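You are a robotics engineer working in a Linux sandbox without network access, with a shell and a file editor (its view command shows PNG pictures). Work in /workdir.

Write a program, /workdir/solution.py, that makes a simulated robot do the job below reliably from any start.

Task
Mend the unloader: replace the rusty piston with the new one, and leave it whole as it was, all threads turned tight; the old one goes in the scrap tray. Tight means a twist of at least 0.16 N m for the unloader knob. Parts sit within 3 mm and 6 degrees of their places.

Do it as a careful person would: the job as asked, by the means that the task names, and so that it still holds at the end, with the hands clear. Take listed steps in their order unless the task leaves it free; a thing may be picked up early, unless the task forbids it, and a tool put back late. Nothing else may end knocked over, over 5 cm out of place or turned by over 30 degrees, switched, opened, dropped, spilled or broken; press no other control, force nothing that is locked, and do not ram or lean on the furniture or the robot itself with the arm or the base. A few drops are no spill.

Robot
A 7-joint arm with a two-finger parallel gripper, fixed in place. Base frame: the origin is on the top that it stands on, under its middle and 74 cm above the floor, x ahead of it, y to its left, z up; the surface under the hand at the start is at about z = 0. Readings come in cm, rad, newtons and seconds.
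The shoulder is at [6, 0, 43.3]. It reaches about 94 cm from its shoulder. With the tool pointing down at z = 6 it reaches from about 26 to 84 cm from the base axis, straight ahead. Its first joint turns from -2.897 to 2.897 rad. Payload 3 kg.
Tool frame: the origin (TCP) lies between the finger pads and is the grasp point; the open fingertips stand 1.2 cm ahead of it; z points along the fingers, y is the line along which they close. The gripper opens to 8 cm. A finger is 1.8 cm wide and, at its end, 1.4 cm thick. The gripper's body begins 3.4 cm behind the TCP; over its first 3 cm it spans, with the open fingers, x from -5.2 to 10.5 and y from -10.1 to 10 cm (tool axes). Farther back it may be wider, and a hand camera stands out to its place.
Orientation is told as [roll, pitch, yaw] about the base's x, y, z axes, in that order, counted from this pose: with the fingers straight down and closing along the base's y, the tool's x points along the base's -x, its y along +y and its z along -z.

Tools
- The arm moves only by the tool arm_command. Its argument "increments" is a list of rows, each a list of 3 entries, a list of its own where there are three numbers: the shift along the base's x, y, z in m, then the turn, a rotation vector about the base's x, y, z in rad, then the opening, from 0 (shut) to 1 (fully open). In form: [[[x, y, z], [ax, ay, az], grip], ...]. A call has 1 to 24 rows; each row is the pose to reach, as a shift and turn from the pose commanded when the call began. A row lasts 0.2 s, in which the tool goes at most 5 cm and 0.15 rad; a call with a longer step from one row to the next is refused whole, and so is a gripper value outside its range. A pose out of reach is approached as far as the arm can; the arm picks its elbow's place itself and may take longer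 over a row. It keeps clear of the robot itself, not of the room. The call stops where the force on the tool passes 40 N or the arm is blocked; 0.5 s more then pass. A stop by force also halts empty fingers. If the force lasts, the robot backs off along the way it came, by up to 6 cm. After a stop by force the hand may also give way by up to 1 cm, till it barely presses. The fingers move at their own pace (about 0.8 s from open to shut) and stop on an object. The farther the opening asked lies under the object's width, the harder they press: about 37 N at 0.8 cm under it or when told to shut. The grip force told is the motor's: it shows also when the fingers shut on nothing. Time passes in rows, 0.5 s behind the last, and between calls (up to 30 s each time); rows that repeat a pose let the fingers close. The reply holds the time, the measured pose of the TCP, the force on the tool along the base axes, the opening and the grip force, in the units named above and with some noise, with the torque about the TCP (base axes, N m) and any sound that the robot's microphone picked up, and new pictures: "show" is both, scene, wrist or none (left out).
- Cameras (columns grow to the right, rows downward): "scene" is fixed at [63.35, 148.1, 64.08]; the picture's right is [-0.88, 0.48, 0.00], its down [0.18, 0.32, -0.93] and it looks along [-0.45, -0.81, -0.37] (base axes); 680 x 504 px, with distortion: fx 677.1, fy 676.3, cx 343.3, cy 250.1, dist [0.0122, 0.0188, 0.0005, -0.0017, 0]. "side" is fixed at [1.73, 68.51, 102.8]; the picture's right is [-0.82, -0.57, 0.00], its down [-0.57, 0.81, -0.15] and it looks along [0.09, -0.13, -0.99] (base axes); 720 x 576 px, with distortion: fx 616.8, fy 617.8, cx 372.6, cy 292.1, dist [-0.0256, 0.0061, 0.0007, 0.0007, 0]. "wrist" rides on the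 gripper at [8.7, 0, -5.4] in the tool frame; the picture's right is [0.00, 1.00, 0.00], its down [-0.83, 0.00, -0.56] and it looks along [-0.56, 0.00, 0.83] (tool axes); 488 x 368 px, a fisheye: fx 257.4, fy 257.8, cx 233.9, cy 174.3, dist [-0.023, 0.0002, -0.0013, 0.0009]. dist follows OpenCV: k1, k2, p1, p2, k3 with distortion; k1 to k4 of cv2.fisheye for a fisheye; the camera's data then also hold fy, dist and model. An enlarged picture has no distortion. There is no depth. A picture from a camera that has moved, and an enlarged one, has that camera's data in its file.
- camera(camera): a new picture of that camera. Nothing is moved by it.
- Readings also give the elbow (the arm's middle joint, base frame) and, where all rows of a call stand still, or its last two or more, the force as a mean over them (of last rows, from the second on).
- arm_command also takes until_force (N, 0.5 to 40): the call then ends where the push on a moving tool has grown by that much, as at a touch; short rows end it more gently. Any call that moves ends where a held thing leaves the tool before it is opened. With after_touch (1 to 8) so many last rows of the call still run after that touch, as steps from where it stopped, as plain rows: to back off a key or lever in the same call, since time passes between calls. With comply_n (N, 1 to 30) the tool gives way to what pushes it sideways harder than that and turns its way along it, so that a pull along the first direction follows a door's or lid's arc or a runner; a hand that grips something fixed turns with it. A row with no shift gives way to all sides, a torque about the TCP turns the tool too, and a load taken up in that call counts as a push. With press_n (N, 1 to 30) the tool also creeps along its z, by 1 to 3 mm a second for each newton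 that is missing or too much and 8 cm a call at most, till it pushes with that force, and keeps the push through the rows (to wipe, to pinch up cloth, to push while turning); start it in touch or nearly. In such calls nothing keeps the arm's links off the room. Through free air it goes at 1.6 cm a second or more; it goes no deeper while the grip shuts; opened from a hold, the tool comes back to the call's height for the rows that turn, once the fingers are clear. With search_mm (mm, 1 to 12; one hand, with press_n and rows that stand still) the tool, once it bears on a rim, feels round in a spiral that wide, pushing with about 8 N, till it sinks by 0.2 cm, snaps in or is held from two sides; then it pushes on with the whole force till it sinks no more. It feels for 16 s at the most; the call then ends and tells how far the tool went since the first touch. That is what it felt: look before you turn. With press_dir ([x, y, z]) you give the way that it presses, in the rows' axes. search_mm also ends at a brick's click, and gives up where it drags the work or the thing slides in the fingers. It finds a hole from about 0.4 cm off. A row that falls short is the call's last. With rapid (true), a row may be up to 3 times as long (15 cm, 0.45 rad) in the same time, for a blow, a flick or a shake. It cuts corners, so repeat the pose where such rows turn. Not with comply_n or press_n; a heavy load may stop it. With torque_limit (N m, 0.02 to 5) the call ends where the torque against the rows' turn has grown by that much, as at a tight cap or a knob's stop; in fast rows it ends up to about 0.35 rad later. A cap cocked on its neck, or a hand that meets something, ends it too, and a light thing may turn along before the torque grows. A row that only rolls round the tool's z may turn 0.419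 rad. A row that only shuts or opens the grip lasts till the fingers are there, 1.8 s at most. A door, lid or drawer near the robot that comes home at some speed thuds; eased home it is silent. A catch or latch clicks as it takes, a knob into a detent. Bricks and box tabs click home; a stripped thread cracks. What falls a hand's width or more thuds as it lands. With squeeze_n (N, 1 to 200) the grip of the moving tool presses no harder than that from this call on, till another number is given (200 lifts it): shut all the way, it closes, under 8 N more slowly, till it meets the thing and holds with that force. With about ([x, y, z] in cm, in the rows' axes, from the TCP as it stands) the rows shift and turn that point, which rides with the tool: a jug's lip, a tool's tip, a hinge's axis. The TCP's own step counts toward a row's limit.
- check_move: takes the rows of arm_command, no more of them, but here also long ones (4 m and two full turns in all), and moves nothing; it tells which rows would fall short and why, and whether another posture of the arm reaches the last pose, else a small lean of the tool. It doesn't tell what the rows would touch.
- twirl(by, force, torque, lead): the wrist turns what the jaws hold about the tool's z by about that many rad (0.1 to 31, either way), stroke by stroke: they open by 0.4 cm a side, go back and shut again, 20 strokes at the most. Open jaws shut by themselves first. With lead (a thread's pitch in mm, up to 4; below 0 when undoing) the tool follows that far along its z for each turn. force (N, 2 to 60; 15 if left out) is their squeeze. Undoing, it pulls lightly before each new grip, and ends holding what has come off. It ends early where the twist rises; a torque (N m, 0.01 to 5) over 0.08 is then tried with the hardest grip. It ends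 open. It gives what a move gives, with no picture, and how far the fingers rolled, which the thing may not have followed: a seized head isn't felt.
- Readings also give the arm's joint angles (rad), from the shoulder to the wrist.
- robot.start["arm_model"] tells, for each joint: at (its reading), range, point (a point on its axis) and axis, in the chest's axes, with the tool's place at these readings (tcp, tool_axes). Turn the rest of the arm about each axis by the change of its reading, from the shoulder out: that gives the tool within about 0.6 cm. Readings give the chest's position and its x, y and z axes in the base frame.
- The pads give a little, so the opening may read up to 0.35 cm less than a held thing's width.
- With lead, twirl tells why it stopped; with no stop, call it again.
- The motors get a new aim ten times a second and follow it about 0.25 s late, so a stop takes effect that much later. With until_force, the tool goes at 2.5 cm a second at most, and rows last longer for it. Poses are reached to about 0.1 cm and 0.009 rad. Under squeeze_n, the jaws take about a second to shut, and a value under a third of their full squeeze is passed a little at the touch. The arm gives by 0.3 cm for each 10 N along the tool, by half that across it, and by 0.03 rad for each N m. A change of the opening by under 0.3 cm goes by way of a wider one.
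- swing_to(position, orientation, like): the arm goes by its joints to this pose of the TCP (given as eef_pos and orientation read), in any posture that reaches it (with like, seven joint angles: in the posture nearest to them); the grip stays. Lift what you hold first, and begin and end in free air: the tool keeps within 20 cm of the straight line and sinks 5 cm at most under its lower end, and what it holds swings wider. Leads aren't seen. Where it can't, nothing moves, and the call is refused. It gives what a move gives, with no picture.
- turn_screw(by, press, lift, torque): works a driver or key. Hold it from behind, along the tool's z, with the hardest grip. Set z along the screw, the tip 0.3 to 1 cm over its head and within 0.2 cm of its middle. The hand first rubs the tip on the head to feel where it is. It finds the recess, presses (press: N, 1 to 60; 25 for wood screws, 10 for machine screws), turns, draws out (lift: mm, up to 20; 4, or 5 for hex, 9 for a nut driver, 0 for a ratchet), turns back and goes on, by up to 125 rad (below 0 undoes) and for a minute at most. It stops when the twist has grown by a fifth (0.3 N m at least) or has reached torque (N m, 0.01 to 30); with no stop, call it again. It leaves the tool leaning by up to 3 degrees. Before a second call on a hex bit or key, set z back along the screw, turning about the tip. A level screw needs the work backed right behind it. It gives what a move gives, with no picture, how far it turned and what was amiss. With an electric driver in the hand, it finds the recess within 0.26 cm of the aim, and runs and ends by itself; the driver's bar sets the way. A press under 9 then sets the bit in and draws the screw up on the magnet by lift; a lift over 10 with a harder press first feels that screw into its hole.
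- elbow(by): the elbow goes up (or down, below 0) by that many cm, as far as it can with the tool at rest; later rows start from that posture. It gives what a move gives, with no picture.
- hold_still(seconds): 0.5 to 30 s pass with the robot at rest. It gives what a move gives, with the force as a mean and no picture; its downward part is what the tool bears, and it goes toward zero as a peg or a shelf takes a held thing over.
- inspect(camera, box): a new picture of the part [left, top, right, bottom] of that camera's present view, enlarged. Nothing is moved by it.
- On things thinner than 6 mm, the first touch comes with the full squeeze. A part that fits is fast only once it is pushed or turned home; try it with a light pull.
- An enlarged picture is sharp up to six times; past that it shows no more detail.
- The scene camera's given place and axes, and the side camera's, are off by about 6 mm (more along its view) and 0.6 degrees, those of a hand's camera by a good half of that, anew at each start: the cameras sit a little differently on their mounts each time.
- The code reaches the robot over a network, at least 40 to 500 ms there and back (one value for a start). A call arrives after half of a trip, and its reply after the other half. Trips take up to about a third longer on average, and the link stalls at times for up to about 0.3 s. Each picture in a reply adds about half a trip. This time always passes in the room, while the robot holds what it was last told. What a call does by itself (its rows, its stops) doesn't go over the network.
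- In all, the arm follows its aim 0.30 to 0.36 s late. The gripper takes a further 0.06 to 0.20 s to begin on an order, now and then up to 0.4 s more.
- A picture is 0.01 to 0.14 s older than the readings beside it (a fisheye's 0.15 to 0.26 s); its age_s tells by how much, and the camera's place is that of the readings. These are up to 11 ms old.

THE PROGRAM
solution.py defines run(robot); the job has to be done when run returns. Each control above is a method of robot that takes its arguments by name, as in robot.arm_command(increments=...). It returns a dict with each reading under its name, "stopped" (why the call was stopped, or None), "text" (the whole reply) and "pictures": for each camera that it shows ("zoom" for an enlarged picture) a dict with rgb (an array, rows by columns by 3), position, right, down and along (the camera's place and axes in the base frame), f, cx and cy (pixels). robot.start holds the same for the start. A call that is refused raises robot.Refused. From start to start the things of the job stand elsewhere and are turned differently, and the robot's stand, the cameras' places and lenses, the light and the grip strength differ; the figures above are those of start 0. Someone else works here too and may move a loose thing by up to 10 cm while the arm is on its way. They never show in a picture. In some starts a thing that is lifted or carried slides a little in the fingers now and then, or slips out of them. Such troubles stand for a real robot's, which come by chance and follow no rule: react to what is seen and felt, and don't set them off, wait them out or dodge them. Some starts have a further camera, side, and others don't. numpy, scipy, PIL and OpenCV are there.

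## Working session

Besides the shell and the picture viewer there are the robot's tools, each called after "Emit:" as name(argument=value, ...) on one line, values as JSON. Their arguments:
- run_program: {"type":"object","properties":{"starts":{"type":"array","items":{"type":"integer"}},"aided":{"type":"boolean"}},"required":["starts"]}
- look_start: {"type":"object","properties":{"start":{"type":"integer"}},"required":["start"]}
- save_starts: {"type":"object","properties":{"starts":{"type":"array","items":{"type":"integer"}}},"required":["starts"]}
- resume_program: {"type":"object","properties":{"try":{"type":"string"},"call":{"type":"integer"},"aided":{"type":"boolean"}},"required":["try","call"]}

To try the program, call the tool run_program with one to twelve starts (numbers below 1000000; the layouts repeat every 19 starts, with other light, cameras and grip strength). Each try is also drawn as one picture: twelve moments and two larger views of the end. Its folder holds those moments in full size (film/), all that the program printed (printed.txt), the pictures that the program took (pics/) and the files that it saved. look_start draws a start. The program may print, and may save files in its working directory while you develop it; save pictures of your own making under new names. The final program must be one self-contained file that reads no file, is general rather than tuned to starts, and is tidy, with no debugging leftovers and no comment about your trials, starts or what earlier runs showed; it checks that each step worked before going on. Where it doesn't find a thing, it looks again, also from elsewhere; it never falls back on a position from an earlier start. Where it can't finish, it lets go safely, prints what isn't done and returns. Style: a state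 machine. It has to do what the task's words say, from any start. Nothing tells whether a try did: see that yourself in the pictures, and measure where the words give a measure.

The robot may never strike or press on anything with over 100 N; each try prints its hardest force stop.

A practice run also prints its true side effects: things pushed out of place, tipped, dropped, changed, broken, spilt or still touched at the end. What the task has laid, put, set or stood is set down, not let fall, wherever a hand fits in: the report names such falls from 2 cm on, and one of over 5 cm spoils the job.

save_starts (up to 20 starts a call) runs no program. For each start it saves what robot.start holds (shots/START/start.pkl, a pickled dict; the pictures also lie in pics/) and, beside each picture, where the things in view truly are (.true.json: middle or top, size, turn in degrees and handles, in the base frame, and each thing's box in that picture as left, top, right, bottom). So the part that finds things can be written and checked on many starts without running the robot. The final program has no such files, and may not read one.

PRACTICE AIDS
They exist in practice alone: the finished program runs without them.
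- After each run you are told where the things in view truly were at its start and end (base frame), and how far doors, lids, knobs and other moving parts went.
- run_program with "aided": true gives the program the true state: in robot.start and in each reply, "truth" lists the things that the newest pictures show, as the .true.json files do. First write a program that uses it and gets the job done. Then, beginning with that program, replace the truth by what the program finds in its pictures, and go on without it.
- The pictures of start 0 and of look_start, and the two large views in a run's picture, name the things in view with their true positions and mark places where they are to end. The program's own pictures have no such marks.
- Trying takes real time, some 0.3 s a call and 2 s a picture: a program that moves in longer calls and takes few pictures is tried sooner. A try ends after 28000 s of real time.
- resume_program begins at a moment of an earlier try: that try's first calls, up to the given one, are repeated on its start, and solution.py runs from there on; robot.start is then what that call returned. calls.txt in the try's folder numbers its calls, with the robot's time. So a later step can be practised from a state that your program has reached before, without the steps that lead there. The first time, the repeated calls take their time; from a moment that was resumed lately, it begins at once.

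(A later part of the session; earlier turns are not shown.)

Emit:
run_program(starts=[313,314,315,316,317,318,319,320,321,322,323,324])

```text
start 313: the program ran to its end; ended at 523 s after 352 calls; force stops 0; side effects: none; picture: runs/027_start313/film.png
truly, at the start (base frame, cm): new piston middle [71.0, 21.1, 2.5], turned -148.0 degrees; unloader knob middle [60.0, 11.0, 9.7], turned 180.0 degrees; scrap top [43.5, 9.0, 0.4], turned 177.0 degrees; scrap tray middle [43.5, 9.0, 1.6], turned 177.0 degrees; manifold nut middle [86.4, 12.5, 1.0], turned 20.0 degrees
truly, at the end (base frame, cm): new piston middle [60.0, 11.0, 7.9], turned -146.0 degrees; unloader knob middle [60.0, 11.0, 9.7], turned -64.0 degrees; rusty piston middle [43.3, 8.5, 2.9], turned -179.0 degrees; scrap top [43.5, 9.0, 0.4], turned 177.0 degrees; scrap tray middle [43.5, 9.0, 1.6], turned 177.0 degrees; manifold nut middle [86.4, 12.5, 1.0], turned 20.0 degrees; manifold nut middle [86.2, 6.2, 1.0], turned 45.0 degrees; unloader leaflet middle [50.1, -24.4, 13.3], turned -174.0 degrees; seal housing middle [92.1, 12.5, 0.6], turned 5.0 degrees; water seal middle [91.7, 6.2, 0.5], turned 5.0 degrees; pump manifold middle [96.0, -2.5, 2.6], turned -177.0 degrees; water seal middle [97.5, 6.2, 0.5], turned 48.0 degrees; seal housing middle [97.9, 12.5, 0.6], turned 48.0 degrees
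the new piston is at the bench
the knob is at the bench
the spring is at the bench
the rusty piston is at the tray
the new piston is at the unloader
the spring is at the unloader
the knob has slid by 0.7 cm and 0.18 rad in the fingers
the knob is at the unloader
the knob took a twist of 0.42 N m
done: the new piston is in, the knob is tight and the rusty piston is in the tray

start 314: the program ran to its end; ended at 593 s after 333 calls; force stops 0; side effects: none; picture: runs/027_start314/film.png
truly, at the start (base frame, cm): new piston middle [38.7, -22.5, 2.5], turned 93.0 degrees; unloader knob middle [53.7, -16.9, 9.7], turned 135.0 degrees; scrap top [55.4, -31.7, 0.4], turned -61.0 degrees; unloader leaflet middle [28.8, -35.0, 13.3], turned 129.0 degrees; scrap tray middle [55.4, -31.7, 1.6], turned -61.0 degrees
truly, at the end (base frame, cm): new piston middle [53.8, -16.9, 7.9], turned 148.0 degrees; unloader knob middle [53.7, -16.9, 9.7], turned -66.0 degrees; rusty piston middle [55.3, -32.0, 2.9], turned 53.0 degrees; scrap top [55.4, -31.7, 0.4], turned -61.0 degrees; scrap tray middle [55.4, -31.7, 1.6], turned -61.0 degrees; unloader leaflet middle [28.8, -35.0, 13.3], turned 129.0 degrees; manifold nut middle [73.5, -34.5, 1.0], turned -25.0 degrees; manifold nut middle [68.9, -38.9, 1.0], turned 0.0 degrees; seal housing middle [77.5, -38.6, 0.6], turned -40.0 degrees; water seal middle [72.8, -42.8, 0.5], turned -40.0 degrees; pump manifold middle [69.7, -51.9, 2.6], turned 138.0 degrees; water seal middle [76.9, -46.9, 0.5], turned 3.0 degrees; seal housing middle [81.6, -42.7, 0.6], turned 3.0 degrees
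the new piston is at the bench
the knob is at the bench
the spring is at the bench
the rusty piston is at the tray
the new piston is at the unloader
the spring is at the unloader
the knob is at the unloader
the knob took a twist of 0.46 N m
done: the new piston is in, the knob is tight and the rusty piston is in the tray

start 315: the program ran to its end; ended at 588 s after 350 calls; force stops 0; side effects: none; picture: runs/027_start315/film.png
truly, at the start (base frame, cm): new piston middle [50.1, 34.0, 2.5], turned -75.0 degrees; unloader knob middle [60.0, 21.0, 9.7], turned 180.0 degrees; scrap top [43.5, 19.0, 0.4], turned 177.0 degrees; scrap tray middle [43.5, 19.0, 1.6], turned 177.0 degrees
truly, at the end (base frame, cm): new piston middle [60.0, 21.0, 7.9], turned -74.0 degrees; unloader knob middle [60.0, 21.0, 9.7], turned -39.0 degrees; rusty piston middle [43.3, 19.4, 2.9], turned -174.0 degrees; scrap top [43.5, 19.0, 0.4], turned 177.0 degrees; scrap tray middle [43.5, 19.0, 1.6], turned 177.0 degrees; manifold nut middle [86.4, 22.5, 1.0], turned 20.0 degrees; manifold nut middle [86.2, 16.2, 1.0], turned 45.0 degrees; unloader leaflet middle [57.8, -14.0, 13.3], turned 177.0 degrees; seal housing middle [92.1, 22.5, 0.6], turned 5.0 degrees; water seal middle [91.7, 16.2, 0.5], turned 5.0 degrees; pump manifold middle [96.0, 7.5, 2.6], turned -177.0 degrees; water seal middle [97.5, 16.2, 0.5], turned 48.0 degrees; seal housing middle [97.9, 22.5, 0.6], turned 48.0 degrees
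the new piston is at the bench
the knob is at the bench
the spring is at the bench
the rusty piston is at the tray
the new piston is at the unloader
the spring is at the unloader
the knob is at the unloader
the knob took a twist of 0.42 N m
done: the new piston is in, the knob is tight and the rusty piston is in the tray

start 316: the program ran to its end; ended at 515 s after 334 calls; force stops 0; side effects: none; picture: runs/027_start316/film.png
truly, at the start (base frame, cm): new piston middle [54.9, 5.6, 2.5], turned 65.0 degrees; unloader knob middle [40.0, 16.0, 9.7], turned 180.0 degrees; scrap top [23.5, 14.0, 0.4], turned 177.0 degrees; unloader leaflet middle [39.5, -11.5, 13.3], turned 172.0 degrees
truly, at the end (base frame, cm): new piston middle [40.0, 16.0, 7.9], turned 65.0 degrees; unloader knob middle [40.0, 16.0, 9.7], turned -44.0 degrees; rusty piston middle [26.6, 14.1, 2.9], turned 21.0 degrees; scrap top [23.5, 14.0, 0.4], turned 177.0 degrees; scrap tray middle [23.5, 14.0, 1.6], turned 177.0 degrees; unloader leaflet middle [39.5, -11.5, 13.3], turned 172.0 degrees; manifold nut middle [66.4, 17.5, 1.0], turned 20.0 degrees; manifold nut middle [66.2, 11.2, 1.0], turned 45.0 degrees; seal housing middle [72.1, 17.5, 0.6], turned 5.0 degrees; water seal middle [71.7, 11.2, 0.5], turned 5.0 degrees; pump manifold middle [76.0, 2.5, 2.6], turned -177.0 degrees; water seal middle [77.5, 11.2, 0.5], turned 48.0 degrees; seal housing middle [77.9, 17.5, 0.6], turned 48.0 degrees
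the new piston is at the bench
the knob is at the bench
the spring is at the bench
the rusty piston is at the tray
the new piston is at the unloader
the spring has slid by 0.1 cm and 0.19 rad in the fingers
the spring is at the unloader
the knob is at the unloader
the knob took a twist of 0.38 N m
done: the new piston is in, the knob is tight and the rusty piston is in the tray

start 317: the program ran to its end; ended at 518 s after 334 calls; force stops 0; side effects: none; picture: runs/027_start317/film.png
truly, at the start (base frame, cm): new piston middle [10.7, -53.4, 2.5], turned -109.0 degrees; unloader knob middle [26.0, -50.0, 9.7], turned 90.0 degrees; scrap top [24.0, -33.5, 0.4], turned 87.0 degrees; scrap tray middle [24.0, -33.5, 1.6], turned 87.0 degrees
truly, at the end (base frame, cm): new piston middle [26.0, -50.0, 7.9], turned -109.0 degrees; unloader knob middle [26.0, -50.0, 9.7], turned -108.0 degrees; rusty piston middle [24.1, -33.3, 2.9], turned 15.0 degrees; scrap top [24.0, -33.5, 0.4], turned 87.0 degrees; scrap tray middle [24.0, -33.5, 1.6], turned 87.0 degrees; manifold nut middle [27.5, -76.4, 1.0], turned -70.0 degrees; manifold nut middle [21.2, -76.2, 1.0], turned -45.0 degrees; unloader leaflet middle [-7.1, -56.5, 13.3], turned 100.0 degrees; seal housing middle [27.5, -82.1, 0.6], turned -85.0 degrees; water seal middle [21.2, -81.7, 0.5], turned -85.0 degrees; pump manifold middle [12.5, -86.0, 2.6], turned 93.0 degrees; water seal middle [21.2, -87.5, 0.5], turned -42.0 degrees; seal housing middle [27.5, -87.9, 0.6], turned -42.0 degrees
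the new piston is at the bench
the knob is at the bench
the spring is at the bench
the rusty piston is at the tray
the new piston is at the unloader
the spring is at the unloader
the knob is at the unloader
the knob took a twist of 0.46 N m
done: the new piston is in, the knob is tight and the rusty piston is in the tray

start 318: the program ran to its end; ended at 679 s after 341 calls; force stops 0; side effects: none; picture: runs/027_start318/film.png
truly, at the start (base frame, cm): new piston middle [61.9, -28.4, 2.5], turned 49.0 degrees; unloader knob middle [46.7, -24.0, 9.7], turned 135.0 degrees; scrap top [33.6, -13.8, 0.4], turned 132.0 degrees; unloader leaflet middle [32.2, -38.3, 13.3], turned 136.0 degrees; manifold nut middle [61.8, -46.0, 1.0], turned 0.0 degrees
truly, at the end (base frame, cm): new piston middle [46.7, -24.1, 7.9], turned 50.0 degrees; unloader knob middle [46.7, -24.0, 9.7], turned -73.0 degrees; rusty piston middle [33.5, -14.0, 2.9], turned 139.0 degrees; scrap top [33.6, -13.8, 0.4], turned 132.0 degrees; unloader leaflet middle [32.2, -38.3, 13.3], turned 136.0 degrees; scrap tray middle [33.6, -13.8, 1.6], turned 132.0 degrees; manifold nut middle [66.4, -41.6, 1.0], turned -25.0 degrees; manifold nut middle [61.8, -46.0, 1.0], turned 0.0 degrees; seal housing middle [70.4, -45.7, 0.6], turned -40.0 degrees; water seal middle [65.7, -49.9, 0.5], turned -40.0 degrees; pump manifold middle [62.6, -59.0, 2.6], turned 138.0 degrees; water seal middle [69.8, -54.0, 0.5], turned 3.0 degrees; seal housing middle [74.5, -49.8, 0.6], turned 3.0 degrees
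the new piston is at the bench
the knob is at the bench
the spring has slid by 0.1 cm and 0.23 rad in the fingers
the spring is at the bench
the rusty piston is at the tray
the new piston is at the unloader
the spring is at the unloader
the knob is at the unloader
the knob took a twist of 0.75 N m
done: the new piston is in, the knob is tight and the rusty piston is in the tray

start 319: the program ran to its end; ended at 510 s after 359 calls; force stops 0; side effects: none; picture: runs/027_start319/film.png
truly, at the start (base frame, cm): new piston middle [47.8, -37.1, 2.5], turned -71.0 degrees; unloader knob middle [43.1, -27.6, 9.7], turned 135.0 degrees; scrap top [30.1, -17.3, 0.4], turned 132.0 degrees; scrap tray middle [30.1, -17.3, 1.6], turned 132.0 degrees
truly, at the end (base frame, cm): new piston middle [43.1, -27.6, 7.9], turned -72.0 degrees; unloader knob middle [43.1, -27.6, 9.7], turned -81.0 degrees; rusty piston middle [29.7, -17.4, 2.9], turned 57.0 degrees; scrap top [30.1, -17.3, 0.4], turned 132.0 degrees; scrap tray middle [30.1, -17.3, 1.6], turned 132.0 degrees; unloader leaflet middle [24.4, -50.6, 13.3], turned 142.0 degrees; manifold nut middle [62.9, -45.2, 1.0], turned -25.0 degrees; manifold nut middle [58.3, -49.5, 1.0], turned 0.0 degrees; water seal middle [62.2, -53.4, 0.5], turned -40.0 degrees; seal housing middle [66.9, -49.2, 0.6], turned -40.0 degrees; pump manifold middle [59.0, -62.6, 2.6], turned 138.0 degrees; water seal middle [66.3, -57.5, 0.5], turned 3.0 degrees; seal housing middle [71.0, -53.3, 0.6], turned 3.0 degrees
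the new piston is at the bench
the knob is at the bench
the spring is at the bench
the rusty piston is at the tray
the new piston is at the unloader
the spring is at the unloader
the knob is at the unloader
the knob took a twist of 0.51 N m
done: the new piston is in, the knob is tight and the rusty piston is in the tray

start 320: the program ran to its end; ended at 570 s after 356 calls; force stops 0; side effects: none; picture: runs/027_start320/film.png
truly, at the start (base frame, cm): new piston middle [50.0, -14.4, 2.5], turned -82.0 degrees; unloader knob middle [43.1, -20.5, 9.7], turned 135.0 degrees; scrap top [30.1, -10.2, 0.4], turned 132.0 degrees; trigger lock middle [49.7, 45.0, 1.0], turned 40.0 degrees; scrap tray middle [30.1, -10.2, 1.6], turned 132.0 degrees
truly, at the end (base frame, cm): new piston middle [43.1, -20.5, 7.9], turned -84.0 degrees; unloader knob middle [43.1, -20.5, 9.7], turned -75.0 degrees; rusty piston middle [32.1, -12.6, 2.9], turned 125.0 degrees; scrap top [30.1, -10.2, 0.4], turned 132.0 degrees; scrap tray middle [30.1, -10.2, 1.6], turned 132.0 degrees; unloader leaflet middle [18.6, -34.2, 13.3], turned 152.0 degrees; manifold nut middle [62.9, -38.1, 1.0], turned -25.0 degrees; manifold nut middle [58.3, -42.4, 1.0], turned 0.0 degrees; seal housing middle [66.9, -42.1, 0.6], turned -40.0 degrees; water seal middle [62.2, -46.3, 0.5], turned -40.0 degrees; pump manifold middle [59.1, -55.5, 2.6], turned 138.0 degrees; water seal middle [66.3, -50.4, 0.5], turned 3.0 degrees; seal housing middle [71.0, -46.2, 0.6], turned 3.0 degrees
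the new piston is at the bench
the knob is at the bench
the spring is at the bench
the rusty piston is at the tray
the new piston is at the unloader
the spring is at the unloader
the knob is at the unloader
the knob took a twist of 0.50 N m
done: the new piston is in, the knob is tight and the rusty piston is in the tray

start 321: the program ran to its end; ended at 531 s after 349 calls; force stops 0; side effects: none; picture: runs/027_start321/film.png
truly, at the start (base frame, cm): new piston middle [52.4, -11.1, 2.5], turned -158.0 degrees; unloader knob middle [57.3, -20.5, 9.7], turned 135.0 degrees; scrap top [63.9, -31.5, 0.4], turned -158.0 degrees; unloader leaflet middle [37.8, -42.2, 13.3], turned 138.0 degrees; scrap tray middle [63.9, -31.5, 1.6], turned -158.0 degrees
truly, at the end (base frame, cm): new piston middle [57.3, -20.5, 7.9], turned -158.0 degrees; unloader knob middle [57.3, -20.5, 9.7], turned -66.0 degrees; rusty piston middle [64.4, -31.6, 2.9], turned 169.0 degrees; scrap top [63.9, -31.5, 0.4], turned -158.0 degrees; scrap tray middle [63.9, -31.5, 1.6], turned -158.0 degrees; unloader leaflet middle [37.8, -42.2, 13.3], turned 138.0 degrees; manifold nut middle [77.0, -38.1, 1.0], turned -25.0 degrees; manifold nut middle [72.4, -42.4, 1.0], turned 0.0 degrees; seal housing middle [81.0, -42.1, 0.6], turned -40.0 degrees; water seal middle [76.3, -46.3, 0.5], turned -40.0 degrees; pump manifold middle [73.2, -55.5, 2.6], turned 138.0 degrees; water seal middle [80.4, -50.4, 0.5], turned 3.0 degrees; seal housing middle [85.1, -46.2, 0.6], turned 3.0 degrees
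the new piston is at the bench
the knob is at the bench
the spring has slid by 0.2 cm and 0.17 rad in the fingers
the spring is at the bench
the rusty piston is at the tray
the new piston is at the unloader
the spring is at the unloader
the knob is at the unloader
the knob took a twist of 0.48 N m
done: the new piston is in, the knob is tight and the rusty piston is in the tray

start 322: the program ran to its end; ended at 521 s after 365 calls; force stops 0; side effects: none; picture: runs/027_start322/film.png
truly, at the start (base frame, cm): new piston middle [47.1, 35.2, 2.5], turned 135.0 degrees; unloader knob middle [48.8, 43.1, 9.7], turned -135.0 degrees; scrap top [38.5, 30.0, 0.4], turned -138.0 degrees; scrap tray middle [38.5, 30.0, 1.6], turned -138.0 degrees
truly, at the end (base frame, cm): new piston middle [48.8, 43.1, 7.9], turned 135.0 degrees; unloader knob middle [48.8, 43.1, 9.7], turned 26.0 degrees; rusty piston middle [38.5, 30.1, 2.9], turned -138.0 degrees; scrap top [38.5, 30.0, 0.4], turned -138.0 degrees; scrap tray middle [38.5, 30.0, 1.6], turned -138.0 degrees; unloader leaflet middle [64.5, 16.4, 13.3], turned -150.0 degrees; manifold nut middle [66.4, 62.8, 1.0], turned 65.0 degrees; manifold nut middle [70.7, 58.3, 1.0], turned 90.0 degrees; seal housing middle [70.4, 66.9, 0.6], turned 50.0 degrees; water seal middle [74.6, 62.1, 0.5], turned 50.0 degrees; pump manifold middle [83.8, 59.0, 2.6], turned -132.0 degrees; water seal middle [78.7, 66.2, 0.5], turned 93.0 degrees; seal housing middle [74.5, 71.0, 0.6], turned 93.0 degrees
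the new piston is at the bench
the knob is at the bench
the spring is at the bench
the rusty piston is at the tray
the new piston is at the unloader
the spring is at the unloader
the knob is at the unloader
the knob took a twist of 0.54 N m
done: the new piston is in, the knob is tight and the rusty piston is in the tray

start 323: the program ran to its end; ended at 667 s after 355 calls; force stops 0; side effects: none; picture: runs/027_start323/film.png
truly, at the start (base frame, cm): new piston middle [4.2, 58.8, 2.5], turned -85.0 degrees; unloader knob middle [13.4, 50.2, 9.7], turned -135.0 degrees; scrap top [3.2, 37.1, 0.4], turned -138.0 degrees; scrap tray middle [3.2, 37.1, 1.6], turned -138.0 degrees
truly, at the end (base frame, cm): new piston middle [13.4, 50.2, 7.9], turned -91.0 degrees; unloader knob middle [13.4, 50.2, 9.7], turned -16.0 degrees; rusty piston middle [5.2, 39.4, 2.9], turned -128.0 degrees; scrap top [3.2, 37.1, 0.4], turned -138.0 degrees; scrap tray middle [3.2, 37.1, 1.6], turned -138.0 degrees; manifold nut middle [31.1, 69.9, 1.0], turned 65.0 degrees; manifold nut middle [35.4, 65.3, 1.0], turned 90.0 degrees; unloader leaflet middle [40.1, 25.8, 13.3], turned -135.0 degrees; water seal middle [39.3, 69.2, 0.5], turned 50.0 degrees; seal housing middle [35.1, 74.0, 0.6], turned 50.0 degrees; pump manifold middle [48.5, 66.1, 2.6], turned -132.0 degrees; water seal middle [43.4, 73.3, 0.5], turned 93.0 degrees; seal housing middle [39.2, 78.1, 0.6], turned 93.0 degrees
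the new piston is at the bench
the knob is at the bench
the spring is at the bench
the rusty piston has slid by 2.1 cm and 0.03 rad in the fingers
the rusty piston is at the tray
the new piston has slid by 1.7 cm and 0.01 rad in the fingers
the new piston is at the unloader
the spring is at the unloader
the knob is at the unloader
the knob took a twist of 0.46 N m
done: the new piston is in, the knob is tight and the rusty piston is in the tray

start 324: the program ran to its end; ended at 533 s after 320 calls; force stops 0; side effects: none; picture: runs/027_start324/film.png
truly, at the start (base frame, cm): new piston middle [59.4, 12.6, 2.5], turned 71.0 degrees; unloader knob middle [50.0, 26.0, 9.7], turned 180.0 degrees; scrap top [33.5, 24.0, 0.4], turned 177.0 degrees; unloader leaflet middle [41.2, -6.5, 13.3], turned -165.0 degrees; scrap tray middle [33.5, 24.0, 1.6], turned 177.0 degrees
truly, at the end (base frame, cm): new piston middle [50.0, 26.0, 7.9], turned 128.0 degrees; unloader knob middle [50.0, 26.0, 9.7], turned -21.0 degrees; rusty piston middle [33.5, 23.8, 2.9], turned 104.0 degrees; scrap top [33.5, 24.0, 0.4], turned 177.0 degrees; scrap tray middle [33.5, 24.0, 1.6], turned 177.0 degrees; manifold nut middle [76.4, 27.5, 1.0], turned 20.0 degrees; manifold nut middle [76.2, 21.2, 1.0], turned 45.0 degrees; unloader leaflet middle [41.2, -6.5, 13.3], turned -165.0 degrees; seal housing middle [82.1, 27.5, 0.6], turned 5.0 degrees; water seal middle [81.7, 21.2, 0.5], turned 5.0 degrees; pump manifold middle [86.0, 12.5, 2.6], turned -177.0 degrees; water seal middle [87.5, 21.2, 0.5], turned 48.0 degrees; seal housing middle [87.9, 27.5, 0.6], turned 48.0 degrees
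the new piston is at the bench
the knob is at the bench
the spring is at the bench
the rusty piston is at the tray
the new piston is at the unloader
the spring is at the unloader
the knob is at the unloader
the knob took a twist of 0.40 N m
done: the new piston is in, the knob is tight and the rusty piston is in the tray
```

Emit:
run_program(starts=[325,326,327,328,329,330,331,332,333,334,335,336])

```text
start 325: the program ran to its end; ended at 809 s after 442 calls; force stops 0; side effects: none; picture: runs/028_start325/film.png
truly, at the start (base frame, cm): new piston middle [23.1, -55.1, 2.5], turned 62.0 degrees; unloader knob middle [16.0, -45.0, 9.7], turned 90.0 degrees; scrap top [14.0, -28.5, 0.4], turned 87.0 degrees; unloader leaflet middle [-8.4, -44.5, 13.3], turned 78.0 degrees; scrap tray middle [14.0, -28.5, 1.6], turned 87.0 degrees
truly, at the end (base frame, cm): new piston middle [16.0, -45.0, 7.9], turned 45.0 degrees; unloader knob middle [16.0, -45.0, 9.7], turned 33.0 degrees; rusty piston middle [13.8, -28.3, 2.9], turned 93.0 degrees; scrap top [14.0, -28.5, 0.4], turned 87.0 degrees; unloader leaflet middle [-8.4, -44.5, 13.3], turned 78.0 degrees; scrap tray middle [14.0, -28.5, 1.6], turned 87.0 degrees; manifold nut middle [17.5, -71.4, 1.0], turned -70.0 degrees; manifold nut middle [11.2, -71.2, 1.0], turned -45.0 degrees; seal housing middle [17.5, -77.1, 0.6], turned -85.0 degrees; water seal middle [11.2, -76.7, 0.5], turned -85.0 degrees; pump manifold middle [2.5, -81.0, 2.6], turned 93.0 degrees; water seal middle [11.2, -82.5, 0.5], turned -42.0 degrees; seal housing middle [17.5, -82.9, 0.6], turned -42.0 degrees
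the new piston is at the bench
the knob is at the bench
the spring is at the bench
the rusty piston is at the tray
the new piston is at the unloader
the spring is at the unloader
insert: the part left the fingers
the knob has slid by 0.3 cm and 0.25 rad in the fingers
put_on_bench: the part left the fingers
pick_up: the knob is not between the fingers
the knob is at the unloader
the knob took a twist of 0.55 N m
done: the new piston is in, the knob is tight and the rusty piston is in the tray

start 326: the program ran to its end; ended at 680 s after 350 calls; force stops 0; side effects: none; picture: runs/028_start326/film.png
truly, at the start (base frame, cm): new piston middle [4.0, -61.3, 2.5], turned 158.0 degrees; unloader knob middle [11.0, -45.0, 9.7], turned 90.0 degrees; scrap top [9.0, -28.5, 0.4], turned 87.0 degrees; unloader leaflet middle [-20.1, -44.9, 13.3], turned 94.0 degrees; scrap tray middle [9.0, -28.5, 1.6], turned 87.0 degrees
truly, at the end (base frame, cm): new piston middle [11.0, -45.0, 7.9], turned 158.0 degrees; unloader knob middle [11.0, -45.0, 9.7], turned -112.0 degrees; rusty piston middle [8.8, -28.4, 2.9], turned 80.0 degrees; scrap top [9.0, -28.5, 0.4], turned 87.0 degrees; scrap tray middle [9.0, -28.5, 1.6], turned 87.0 degrees; unloader leaflet middle [-20.1, -44.9, 13.3], turned 94.0 degrees; manifold nut middle [12.5, -71.4, 1.0], turned -70.0 degrees; manifold nut middle [6.2, -71.2, 1.0], turned -45.0 degrees; seal housing middle [12.5, -77.1, 0.6], turned -85.0 degrees; water seal middle [6.2, -76.7, 0.5], turned -85.0 degrees; pump manifold middle [-2.5, -81.0, 2.6], turned 93.0 degrees; water seal middle [6.2, -82.5, 0.5], turned -42.0 degrees; seal housing middle [12.5, -82.9, 0.6], turned -42.0 degrees
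the new piston is at the bench
the knob is at the bench
the spring has slid by 0.1 cm and 0.21 rad in the fingers
the spring is at the bench
the rusty piston is at the tray
the new piston is at the unloader
the spring is at the unloader
the knob is at the unloader
the knob took a twist of 0.53 N m
done: the new piston is in, the knob is tight and the rusty piston is in the tray

start 327: the program ran to its end; ended at 537 s after 363 calls; force stops 0; side effects: none; picture: runs/028_start327/film.png
truly, at the start (base frame, cm): new piston middle [39.9, 59.7, 2.5], turned -21.0 degrees; unloader knob middle [41.7, 50.2, 9.7], turned -135.0 degrees; scrap top [31.5, 37.1, 0.4], turned -138.0 degrees
truly, at the end (base frame, cm): new piston middle [41.7, 50.2, 7.9], turned -21.0 degrees; unloader knob middle [41.7, 50.2, 9.7], turned 9.0 degrees; rusty piston middle [31.6, 37.3, 2.9], turned 158.0 degrees; scrap top [31.5, 37.1, 0.4], turned -138.0 degrees; scrap tray middle [31.5, 37.1, 1.6], turned -138.0 degrees; unloader leaflet middle [53.9, 28.2, 13.3], turned -127.0 degrees; manifold nut middle [59.3, 69.9, 1.0], turned 65.0 degrees; manifold nut middle [63.7, 65.3, 1.0], turned 90.0 degrees; seal housing middle [63.4, 73.9, 0.6], turned 50.0 degrees; water seal middle [67.5, 69.2, 0.5], turned 50.0 degrees; pump manifold middle [76.7, 66.1, 2.6], turned -132.0 degrees; water seal middle [71.6, 73.3, 0.5], turned 93.0 degrees; seal housing middle [67.5, 78.1, 0.6], turned 93.0 degrees
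the new piston is at the bench
the knob is at the bench
the spring is at the bench
the rusty piston is at the tray
the new piston is at the unloader
the spring is at the unloader
the knob has slid by 1.1 cm and 0.03 rad in the fingers
the knob is at the unloader
the knob took a twist of 0.72 N m
done: the new piston is in, the knob is tight and the rusty piston is in the tray

start 328: the program ran to its end; ended at 600 s after 334 calls; force stops 0; side effects: none; picture: runs/028_start328/film.png
truly, at the start (base frame, cm): new piston middle [71.5, -13.8, 2.5], turned -49.0 degrees; unloader knob middle [57.3, -20.5, 9.7], turned 135.0 degrees; scrap top [44.2, -10.2, 0.4], turned 132.0 degrees; scrap tray middle [44.2, -10.2, 1.6], turned 132.0 degrees
truly, at the end (base frame, cm): new piston middle [57.3, -20.5, 7.9], turned -47.0 degrees; unloader knob middle [57.3, -20.5, 9.7], turned -89.0 degrees; rusty piston middle [44.5, -10.2, 2.9], turned 73.0 degrees; scrap top [44.2, -10.2, 0.4], turned 132.0 degrees; scrap tray middle [44.2, -10.2, 1.6], turned 132.0 degrees; manifold nut middle [77.0, -38.1, 1.0], turned -25.0 degrees; manifold nut middle [72.4, -42.4, 1.0], turned 0.0 degrees; unloader leaflet middle [39.6, -49.0, 13.3], turned 131.0 degrees; seal housing middle [81.1, -42.1, 0.6], turned -40.0 degrees; water seal middle [76.3, -46.3, 0.5], turned -40.0 degrees; pump manifold middle [73.2, -55.5, 2.6], turned 138.0 degrees; water seal middle [80.4, -50.4, 0.5], turned 3.0 degrees; seal housing middle [85.2, -46.2, 0.6], turned 3.0 degrees
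the new piston is at the bench
the knob is at the bench
the spring is at the bench
the rusty piston is at the tray
the new piston is at the unloader
the spring is at the unloader
the knob is at the unloader
the knob took a twist of 0.50 N m
done: the new piston is in, the knob is tight and the rusty piston is in the tray

start 329: the program ran to its end; ended at 628 s after 367 calls; force stops 0; side effects: none; picture: runs/028_start329/film.png
truly, at the start (base frame, cm): new piston middle [57.0, -27.6, 2.5], turned 100.0 degrees; unloader knob middle [53.7, -16.9, 9.7], turned 135.0 degrees; scrap top [40.7, -6.7, 0.4], turned 132.0 degrees; scrap tray middle [40.7, -6.7, 1.6], turned 132.0 degrees
truly, at the end (base frame, cm): new piston middle [53.8, -17.0, 7.9], turned 149.0 degrees; unloader knob middle [53.7, -16.9, 9.7], turned -72.0 degrees; rusty piston middle [40.9, -6.4, 2.9], turned 58.0 degrees; scrap top [40.7, -6.7, 0.4], turned 132.0 degrees; scrap tray middle [40.7, -6.7, 1.6], turned 132.0 degrees; unloader leaflet middle [33.2, -29.8, 13.3], turned 150.0 degrees; manifold nut middle [73.5, -34.5, 1.0], turned -25.0 degrees; manifold nut middle [68.9, -38.9, 1.0], turned 0.0 degrees; seal housing middle [77.5, -38.6, 0.6], turned -40.0 degrees; water seal middle [72.8, -42.8, 0.5], turned -40.0 degrees; pump manifold middle [69.7, -51.9, 2.6], turned 138.0 degrees; seal housing middle [81.6, -42.7, 0.6], turned 3.0 degrees; water seal middle [76.9, -46.9, 0.5], turned 3.0 degrees
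the new piston is at the bench
the knob is at the bench
the spring is at the bench
the rusty piston is at the tray
the new piston is at the unloader
the spring is at the unloader
the knob is at the unloader
the knob took a twist of 0.53 N m
done: the new piston is in, the knob is tight and the rusty piston is in the tray

start 330: the program ran to its end; ended at 594 s after 333 calls; force stops 0; side effects: none; picture: runs/028_start330/film.png
truly, at the start (base frame, cm): new piston middle [40.6, 66.7, 2.5], turned 165.0 degrees; unloader knob middle [41.7, 50.2, 9.7], turned -135.0 degrees; scrap top [31.5, 37.1, 0.4], turned -138.0 degrees; trigger lock middle [-23.7, 56.8, 1.0], turned 130.0 degrees
truly, at the end (base frame, cm): new piston middle [41.7, 50.2, 7.9], turned 165.0 degrees; unloader knob middle [41.7, 50.2, 9.7], turned 23.0 degrees; rusty piston middle [31.2, 37.3, 2.9], turned -134.0 degrees; scrap top [31.5, 37.1, 0.4], turned -138.0 degrees; scrap tray middle [31.5, 37.1, 1.6], turned -138.0 degrees; manifold nut middle [59.3, 69.9, 1.0], turned 65.0 degrees; manifold nut middle [63.7, 65.3, 1.0], turned 90.0 degrees; unloader leaflet middle [69.3, 29.9, 13.3], turned -121.0 degrees; seal housing middle [63.4, 73.9, 0.6], turned 50.0 degrees; water seal middle [67.5, 69.2, 0.5], turned 50.0 degrees; pump manifold middle [76.7, 66.1, 2.6], turned -132.0 degrees; water seal middle [71.6, 73.3, 0.5], turned 93.0 degrees; seal housing middle [67.5, 78.1, 0.6], turned 93.0 degrees
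the new piston is at the bench
the knob is at the bench
the spring is at the bench
the rusty piston is at the tray
the new piston is at the unloader
the spring is at the unloader
the knob is at the unloader
the knob took a twist of 0.43 N m
done: the new piston is in, the knob is tight and the rusty piston is in the tray

start 331: the program ran to its end; ended at 623 s after 382 calls; force stops 0; side effects: none; picture: runs/028_start331/film.png
truly, at the start (base frame, cm): new piston middle [75.2, 21.6, 2.5], turned 90.0 degrees; unloader knob middle [60.0, 11.0, 9.7], turned 180.0 degrees; scrap top [43.5, 9.0, 0.4], turned 177.0 degrees; unloader leaflet middle [46.6, -20.8, 13.3], turned -170.0 degrees
truly, at the end (base frame, cm): new piston middle [60.0, 11.0, 7.9], turned 90.0 degrees; unloader knob middle [60.0, 11.0, 9.7], turned -36.0 degrees; rusty piston middle [43.4, 8.9, 2.9], turned -179.0 degrees; scrap top [43.5, 9.0, 0.4], turned 177.0 degrees; scrap tray middle [43.5, 9.0, 1.6], turned 177.0 degrees; manifold nut middle [86.4, 12.5, 1.0], turned 20.0 degrees; manifold nut middle [86.2, 6.2, 1.0], turned 45.0 degrees; unloader leaflet middle [46.6, -20.8, 13.3], turned -170.0 degrees; seal housing middle [92.1, 12.5, 0.6], turned 5.0 degrees; water seal middle [91.7, 6.2, 0.5], turned 5.0 degrees; pump manifold middle [96.0, -2.5, 2.6], turned -177.0 degrees; water seal middle [97.5, 6.2, 0.5], turned 48.0 degrees; seal housing middle [97.9, 12.5, 0.6], turned 48.0 degrees
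the new piston is at the bench
the knob is at the bench
the spring is at the bench
the rusty piston is at the tray
the new piston is at the unloader
insert: the part left the fingers
the spring has slid by 0.2 cm and 0.17 rad in the fingers
the spring is at the unloader
the knob is at the unloader
the knob took a twist of 0.43 N m
done: the new piston is in, the knob is tight and the rusty piston is in the tray

start 332: the program ran to its end; ended at 639 s after 355 calls; force stops 0; side effects: none; picture: runs/028_start332/film.png
truly, at the start (base frame, cm): new piston middle [71.0, 21.1, 2.5], turned -148.0 degrees; unloader knob middle [60.0, 11.0, 9.7], turned 180.0 degrees; scrap top [43.5, 9.0, 0.4], turned 177.0 degrees; scrap tray middle [43.5, 9.0, 1.6], turned 177.0 degrees
truly, at the end (base frame, cm): new piston middle [60.0, 11.0, 7.9], turned -148.0 degrees; unloader knob middle [60.0, 11.0, 9.7], turned -46.0 degrees; rusty piston middle [43.2, 9.4, 2.9], turned 115.0 degrees; scrap top [43.5, 9.0, 0.4], turned 177.0 degrees; scrap tray middle [43.5, 9.0, 1.6], turned 177.0 degrees; manifold nut middle [86.4, 12.5, 1.0], turned 20.0 degrees; manifold nut middle [86.2, 6.2, 1.0], turned 45.0 degrees; unloader leaflet middle [50.1, -24.4, 13.3], turned -174.0 degrees; seal housing middle [92.1, 12.5, 0.6], turned 5.0 degrees; water seal middle [91.7, 6.2, 0.5], turned 5.0 degrees; pump manifold middle [96.0, -2.5, 2.6], turned -177.0 degrees; water seal middle [97.5, 6.2, 0.5], turned 48.0 degrees; seal housing middle [97.9, 12.5, 0.6], turned 48.0 degrees
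the new piston is at the bench
the knob has slid by 0.5 cm and 0.22 rad in the fingers
the knob is at the bench
the spring is at the bench
the rusty piston is at the tray
the new piston is at the unloader
the spring is at the unloader
the knob is at the unloader
the knob took a twist of 0.56 N m
done: the new piston is in, the knob is tight and the rusty piston is in the tray

start 333: the program ran to its end; ended at 579 s after 352 calls; force stops 0; side effects: none; picture: runs/028_start333/film.png
truly, at the start (base frame, cm): new piston middle [38.7, -22.5, 2.5], turned 93.0 degrees; unloader knob middle [53.7, -16.9, 9.7], turned 135.0 degrees; scrap top [55.4, -31.7, 0.4], turned -61.0 degrees; unloader leaflet middle [28.8, -35.0, 13.3], turned 129.0 degrees
truly, at the end (base frame, cm): new piston middle [53.7, -16.9, 7.9], turned 150.0 degrees; unloader knob middle [53.7, -16.9, 9.7], turned -80.0 degrees; rusty piston middle [55.6, -31.9, 2.9], turned 58.0 degrees; scrap top [55.5, -31.7, 0.4], turned -61.0 degrees; scrap tray middle [55.5, -31.7, 1.6], turned -61.0 degrees; unloader leaflet middle [28.8, -35.0, 13.3], turned 129.0 degrees; manifold nut middle [73.5, -34.5, 1.0], turned -25.0 degrees; manifold nut middle [68.9, -38.9, 1.0], turned 0.0 degrees; seal housing middle [77.5, -38.6, 0.6], turned -40.0 degrees; water seal middle [72.8, -42.8, 0.5], turned -40.0 degrees; pump manifold middle [69.7, -51.9, 2.6], turned 138.0 degrees; water seal middle [76.9, -46.9, 0.5], turned 3.0 degrees; seal housing middle [81.6, -42.7, 0.6], turned 3.0 degrees
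the new piston is at the bench
the knob is at the bench
the spring is at the bench
the rusty piston is at the tray
the new piston is at the unloader
the spring is at the unloader
the knob is at the unloader
the knob took a twist of 0.42 N m
done: the new piston is in, the knob is tight and the rusty piston is in the tray

start 334: the program ran to its end; ended at 720 s after 377 calls; force stops 0; side effects: none; picture: runs/028_start334/film.png
truly, at the start (base frame, cm): new piston middle [50.1, 34.0, 2.5], turned -75.0 degrees; unloader knob middle [60.0, 21.0, 9.7], turned 180.0 degrees; scrap top [43.5, 19.0, 0.4], turned 177.0 degrees; unloader leaflet middle [57.8, -14.0, 13.3], turned 177.0 degrees
truly, at the end (base frame, cm): new piston middle [60.0, 21.0, 7.9], turned -75.0 degrees; unloader knob middle [60.0, 21.0, 9.7], turned -49.0 degrees; rusty piston middle [43.8, 19.1, 2.9], turned 117.0 degrees; scrap top [43.5, 19.0, 0.4], turned 177.0 degrees; scrap tray middle [43.5, 19.0, 1.6], turned 177.0 degrees; manifold nut middle [86.4, 22.5, 1.0], turned 20.0 degrees; manifold nut middle [86.2, 16.2, 1.0], turned 45.0 degrees; unloader leaflet middle [57.8, -14.0, 13.3], turned 177.0 degrees; seal housing middle [92.1, 22.5, 0.6], turned 5.0 degrees; water seal middle [91.7, 16.2, 0.5], turned 5.0 degrees; pump manifold middle [96.0, 7.5, 2.6], turned -177.0 degrees; water seal middle [97.5, 16.2, 0.5], turned 48.0 degrees; seal housing middle [97.9, 22.5, 0.6], turned 48.0 degrees
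the new piston is at the bench
the knob is at the bench
the spring is at the bench
the rusty piston is at the tray
the new piston is at the unloader
the spring is at the unloader
the knob is at the unloader
the knob took a twist of 0.72 N m
done: the new piston is in, the knob is tight and the rusty piston is in the tray

start 335: the program ran to its end; ended at 501 s after 336 calls; force stops 0; side effects: none; picture: runs/028_start335/film.png
truly, at the start (base frame, cm): new piston middle [54.9, 5.6, 2.5], turned 65.0 degrees; unloader knob middle [40.0, 16.0, 9.7], turned 180.0 degrees; scrap top [23.5, 14.0, 0.4], turned 177.0 degrees; scrap tray middle [23.5, 14.0, 1.6], turned 177.0 degrees
truly, at the end (base frame, cm): new piston middle [40.0, 16.0, 7.9], turned 66.0 degrees; unloader knob middle [40.0, 16.0, 9.7], turned -47.0 degrees; rusty piston middle [26.5, 14.0, 2.9], turned 28.0 degrees; scrap top [23.5, 14.0, 0.4], turned 177.0 degrees; scrap tray middle [23.5, 14.0, 1.6], turned 177.0 degrees; unloader leaflet middle [39.5, -11.5, 13.3], turned 172.0 degrees; manifold nut middle [66.4, 17.5, 1.0], turned 20.0 degrees; manifold nut middle [66.2, 11.2, 1.0], turned 45.0 degrees; seal housing middle [72.1, 17.5, 0.6], turned 5.0 degrees; water seal middle [71.7, 11.2, 0.5], turned 5.0 degrees; pump manifold middle [76.0, 2.5, 2.6], turned -177.0 degrees; water seal middle [77.5, 11.2, 0.5], turned 48.0 degrees; seal housing middle [77.9, 17.5, 0.6], turned 48.0 degrees
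the new piston is at the bench
the knob is at the bench
the spring is at the bench
the rusty piston is at the tray
the new piston is at the unloader
the spring is at the unloader
the knob is at the unloader
the knob took a twist of 0.52 N m
done: the new piston is in, the knob is tight and the rusty piston is in the tray

start 336: the program ran to its end; ended at 566 s after 372 calls; force stops 0; side effects: none; picture: runs/028_start336/film.png
truly, at the start (base frame, cm): new piston middle [10.7, -53.4, 2.5], turned -109.0 degrees; unloader knob middle [26.0, -50.0, 9.7], turned 90.0 degrees; scrap top [24.0, -33.5, 0.4], turned 87.0 degrees; unloader leaflet middle [-7.1, -56.5, 13.3], turned 100.0 degrees
truly, at the end (base frame, cm): new piston middle [26.0, -50.0, 7.9], turned -108.0 degrees; unloader knob middle [26.0, -50.0, 9.7], turned -122.0 degrees; rusty piston middle [24.4, -33.5, 2.9], turned 30.0 degrees; scrap top [24.0, -33.5, 0.4], turned 87.0 degrees; scrap tray middle [24.0, -33.5, 1.6], turned 87.0 degrees; manifold nut middle [27.5, -76.4, 1.0], turned -70.0 degrees; manifold nut middle [21.2, -76.2, 1.0], turned -45.0 degrees; unloader leaflet middle [-7.1, -56.5, 13.3], turned 100.0 degrees; seal housing middle [27.5, -82.1, 0.6], turned -85.0 degrees; water seal middle [21.2, -81.7, 0.5], turned -85.0 degrees; pump manifold middle [12.5, -86.0, 2.6], turned 93.0 degrees; water seal middle [21.2, -87.5, 0.5], turned -42.0 degrees; seal housing middle [27.5, -87.9, 0.6], turned -42.0 degrees
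the new piston is at the bench
the knob is at the bench
the spring is at the bench
the rusty piston is at the tray
the new piston is at the unloader
the spring is at the unloader
the knob is at the unloader
the knob took a twist of 0.48 N m
done: the new piston is in, the knob is tight and the rusty piston is in the tray
```

```bash
cd /workdir; cmp solution.py runs/028_start336/solution.py && cmp solution.py runs/027_start313/solution.py && echo same file; grep -n -E 'pickle|truth|import ' solution.py; echo; for d in runs/027_* runs/028_*; do echo ${d: -3} left=$(grep -c 'left the fingers' $d/printed.txt) slid=$(grep -c 'has slid' $d/printed.txt) $(grep -o 'twist of [0-9.]*' $d/printed.txt) done=$(grep -c '^done' $d/printed.txt); done; python - <<'E'
import glob,cv2,numpy as np
ims=[];ends=[]
for d in sorted(glob.glob('runs/027*')+glob.glob('runs/028*')):
    z=sorted(glob.glob(d+'/pics/*_zoom.png'))
    im=np.hstack([cv2.resize(cv2.imread(f),(170,170)) for f in z[-3:]]); cv2.putText(im,d[-3:],(3,16),0,0.6,(255,255,255),2); ims.append(im)
    e=cv2.resize(cv2.imread(sorted(glob.glob(d+'/film/*.png'))[-1]),(300,222)); cv2.putText(e,d[-3:],(3,16),0,0.6,(255,255,255),2); ends.append(e)
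cv2.imwrite('v/end028.png',np.vstack([np.hstack(ims[i:i+3]) for i in range(0,24,3)]))
cv2.imwrite('v/scene028.png',np.vstack([np.hstack(ends[i:i+6]) for i in range(0,24,6)]))
E
```

```text
same file
3:from contextlib import suppress
4:from dataclasses import dataclass, field
6:import cv2
7:import numpy as np
8:from scipy import ndimage
9:from scipy.spatial.transform import Rotation

313 left=0 slid=1 twist of 0.42 done=1
314 left=0 slid=0 twist of 0.46 done=1
315 left=0 slid=0 twist of 0.42 done=1
316 left=0 slid=1 twist of 0.38 done=1
317 left=0 slid=0 twist of 0.46 done=1
318 left=0 slid=1 twist of 0.75 done=1
319 left=0 slid=0 twist of 0.51 done=1
320 left=0 slid=0 twist of 0.50 done=1
321 left=0 slid=1 twist of 0.48 done=1
322 left=0 slid=0 twist of 0.54 done=1
323 left=0 slid=2 twist of 0.46 done=1
324 left=0 slid=0 twist of 0.40 done=1
325 left=2 slid=1 twist of 0.55 done=1
326 left=0 slid=1 twist of 0.53 done=1
327 left=0 slid=1 twist of 0.72 done=1
328 left=0 slid=0 twist of 0.50 done=1
329 left=0 slid=0 twist of 0.53 done=1
330 left=0 slid=0 twist of 0.43 done=1
331 left=1 slid=1 twist of 0.43 done=1
332 left=0 slid=1 twist of 0.56 done=1
333 left=0 slid=0 twist of 0.42 done=1
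334 left=0 slid=0 twist of 0.72 done=1
335 left=0 slid=0 twist of 0.52 done=1
336 left=0 slid=0 twist of 0.48 done=1
```

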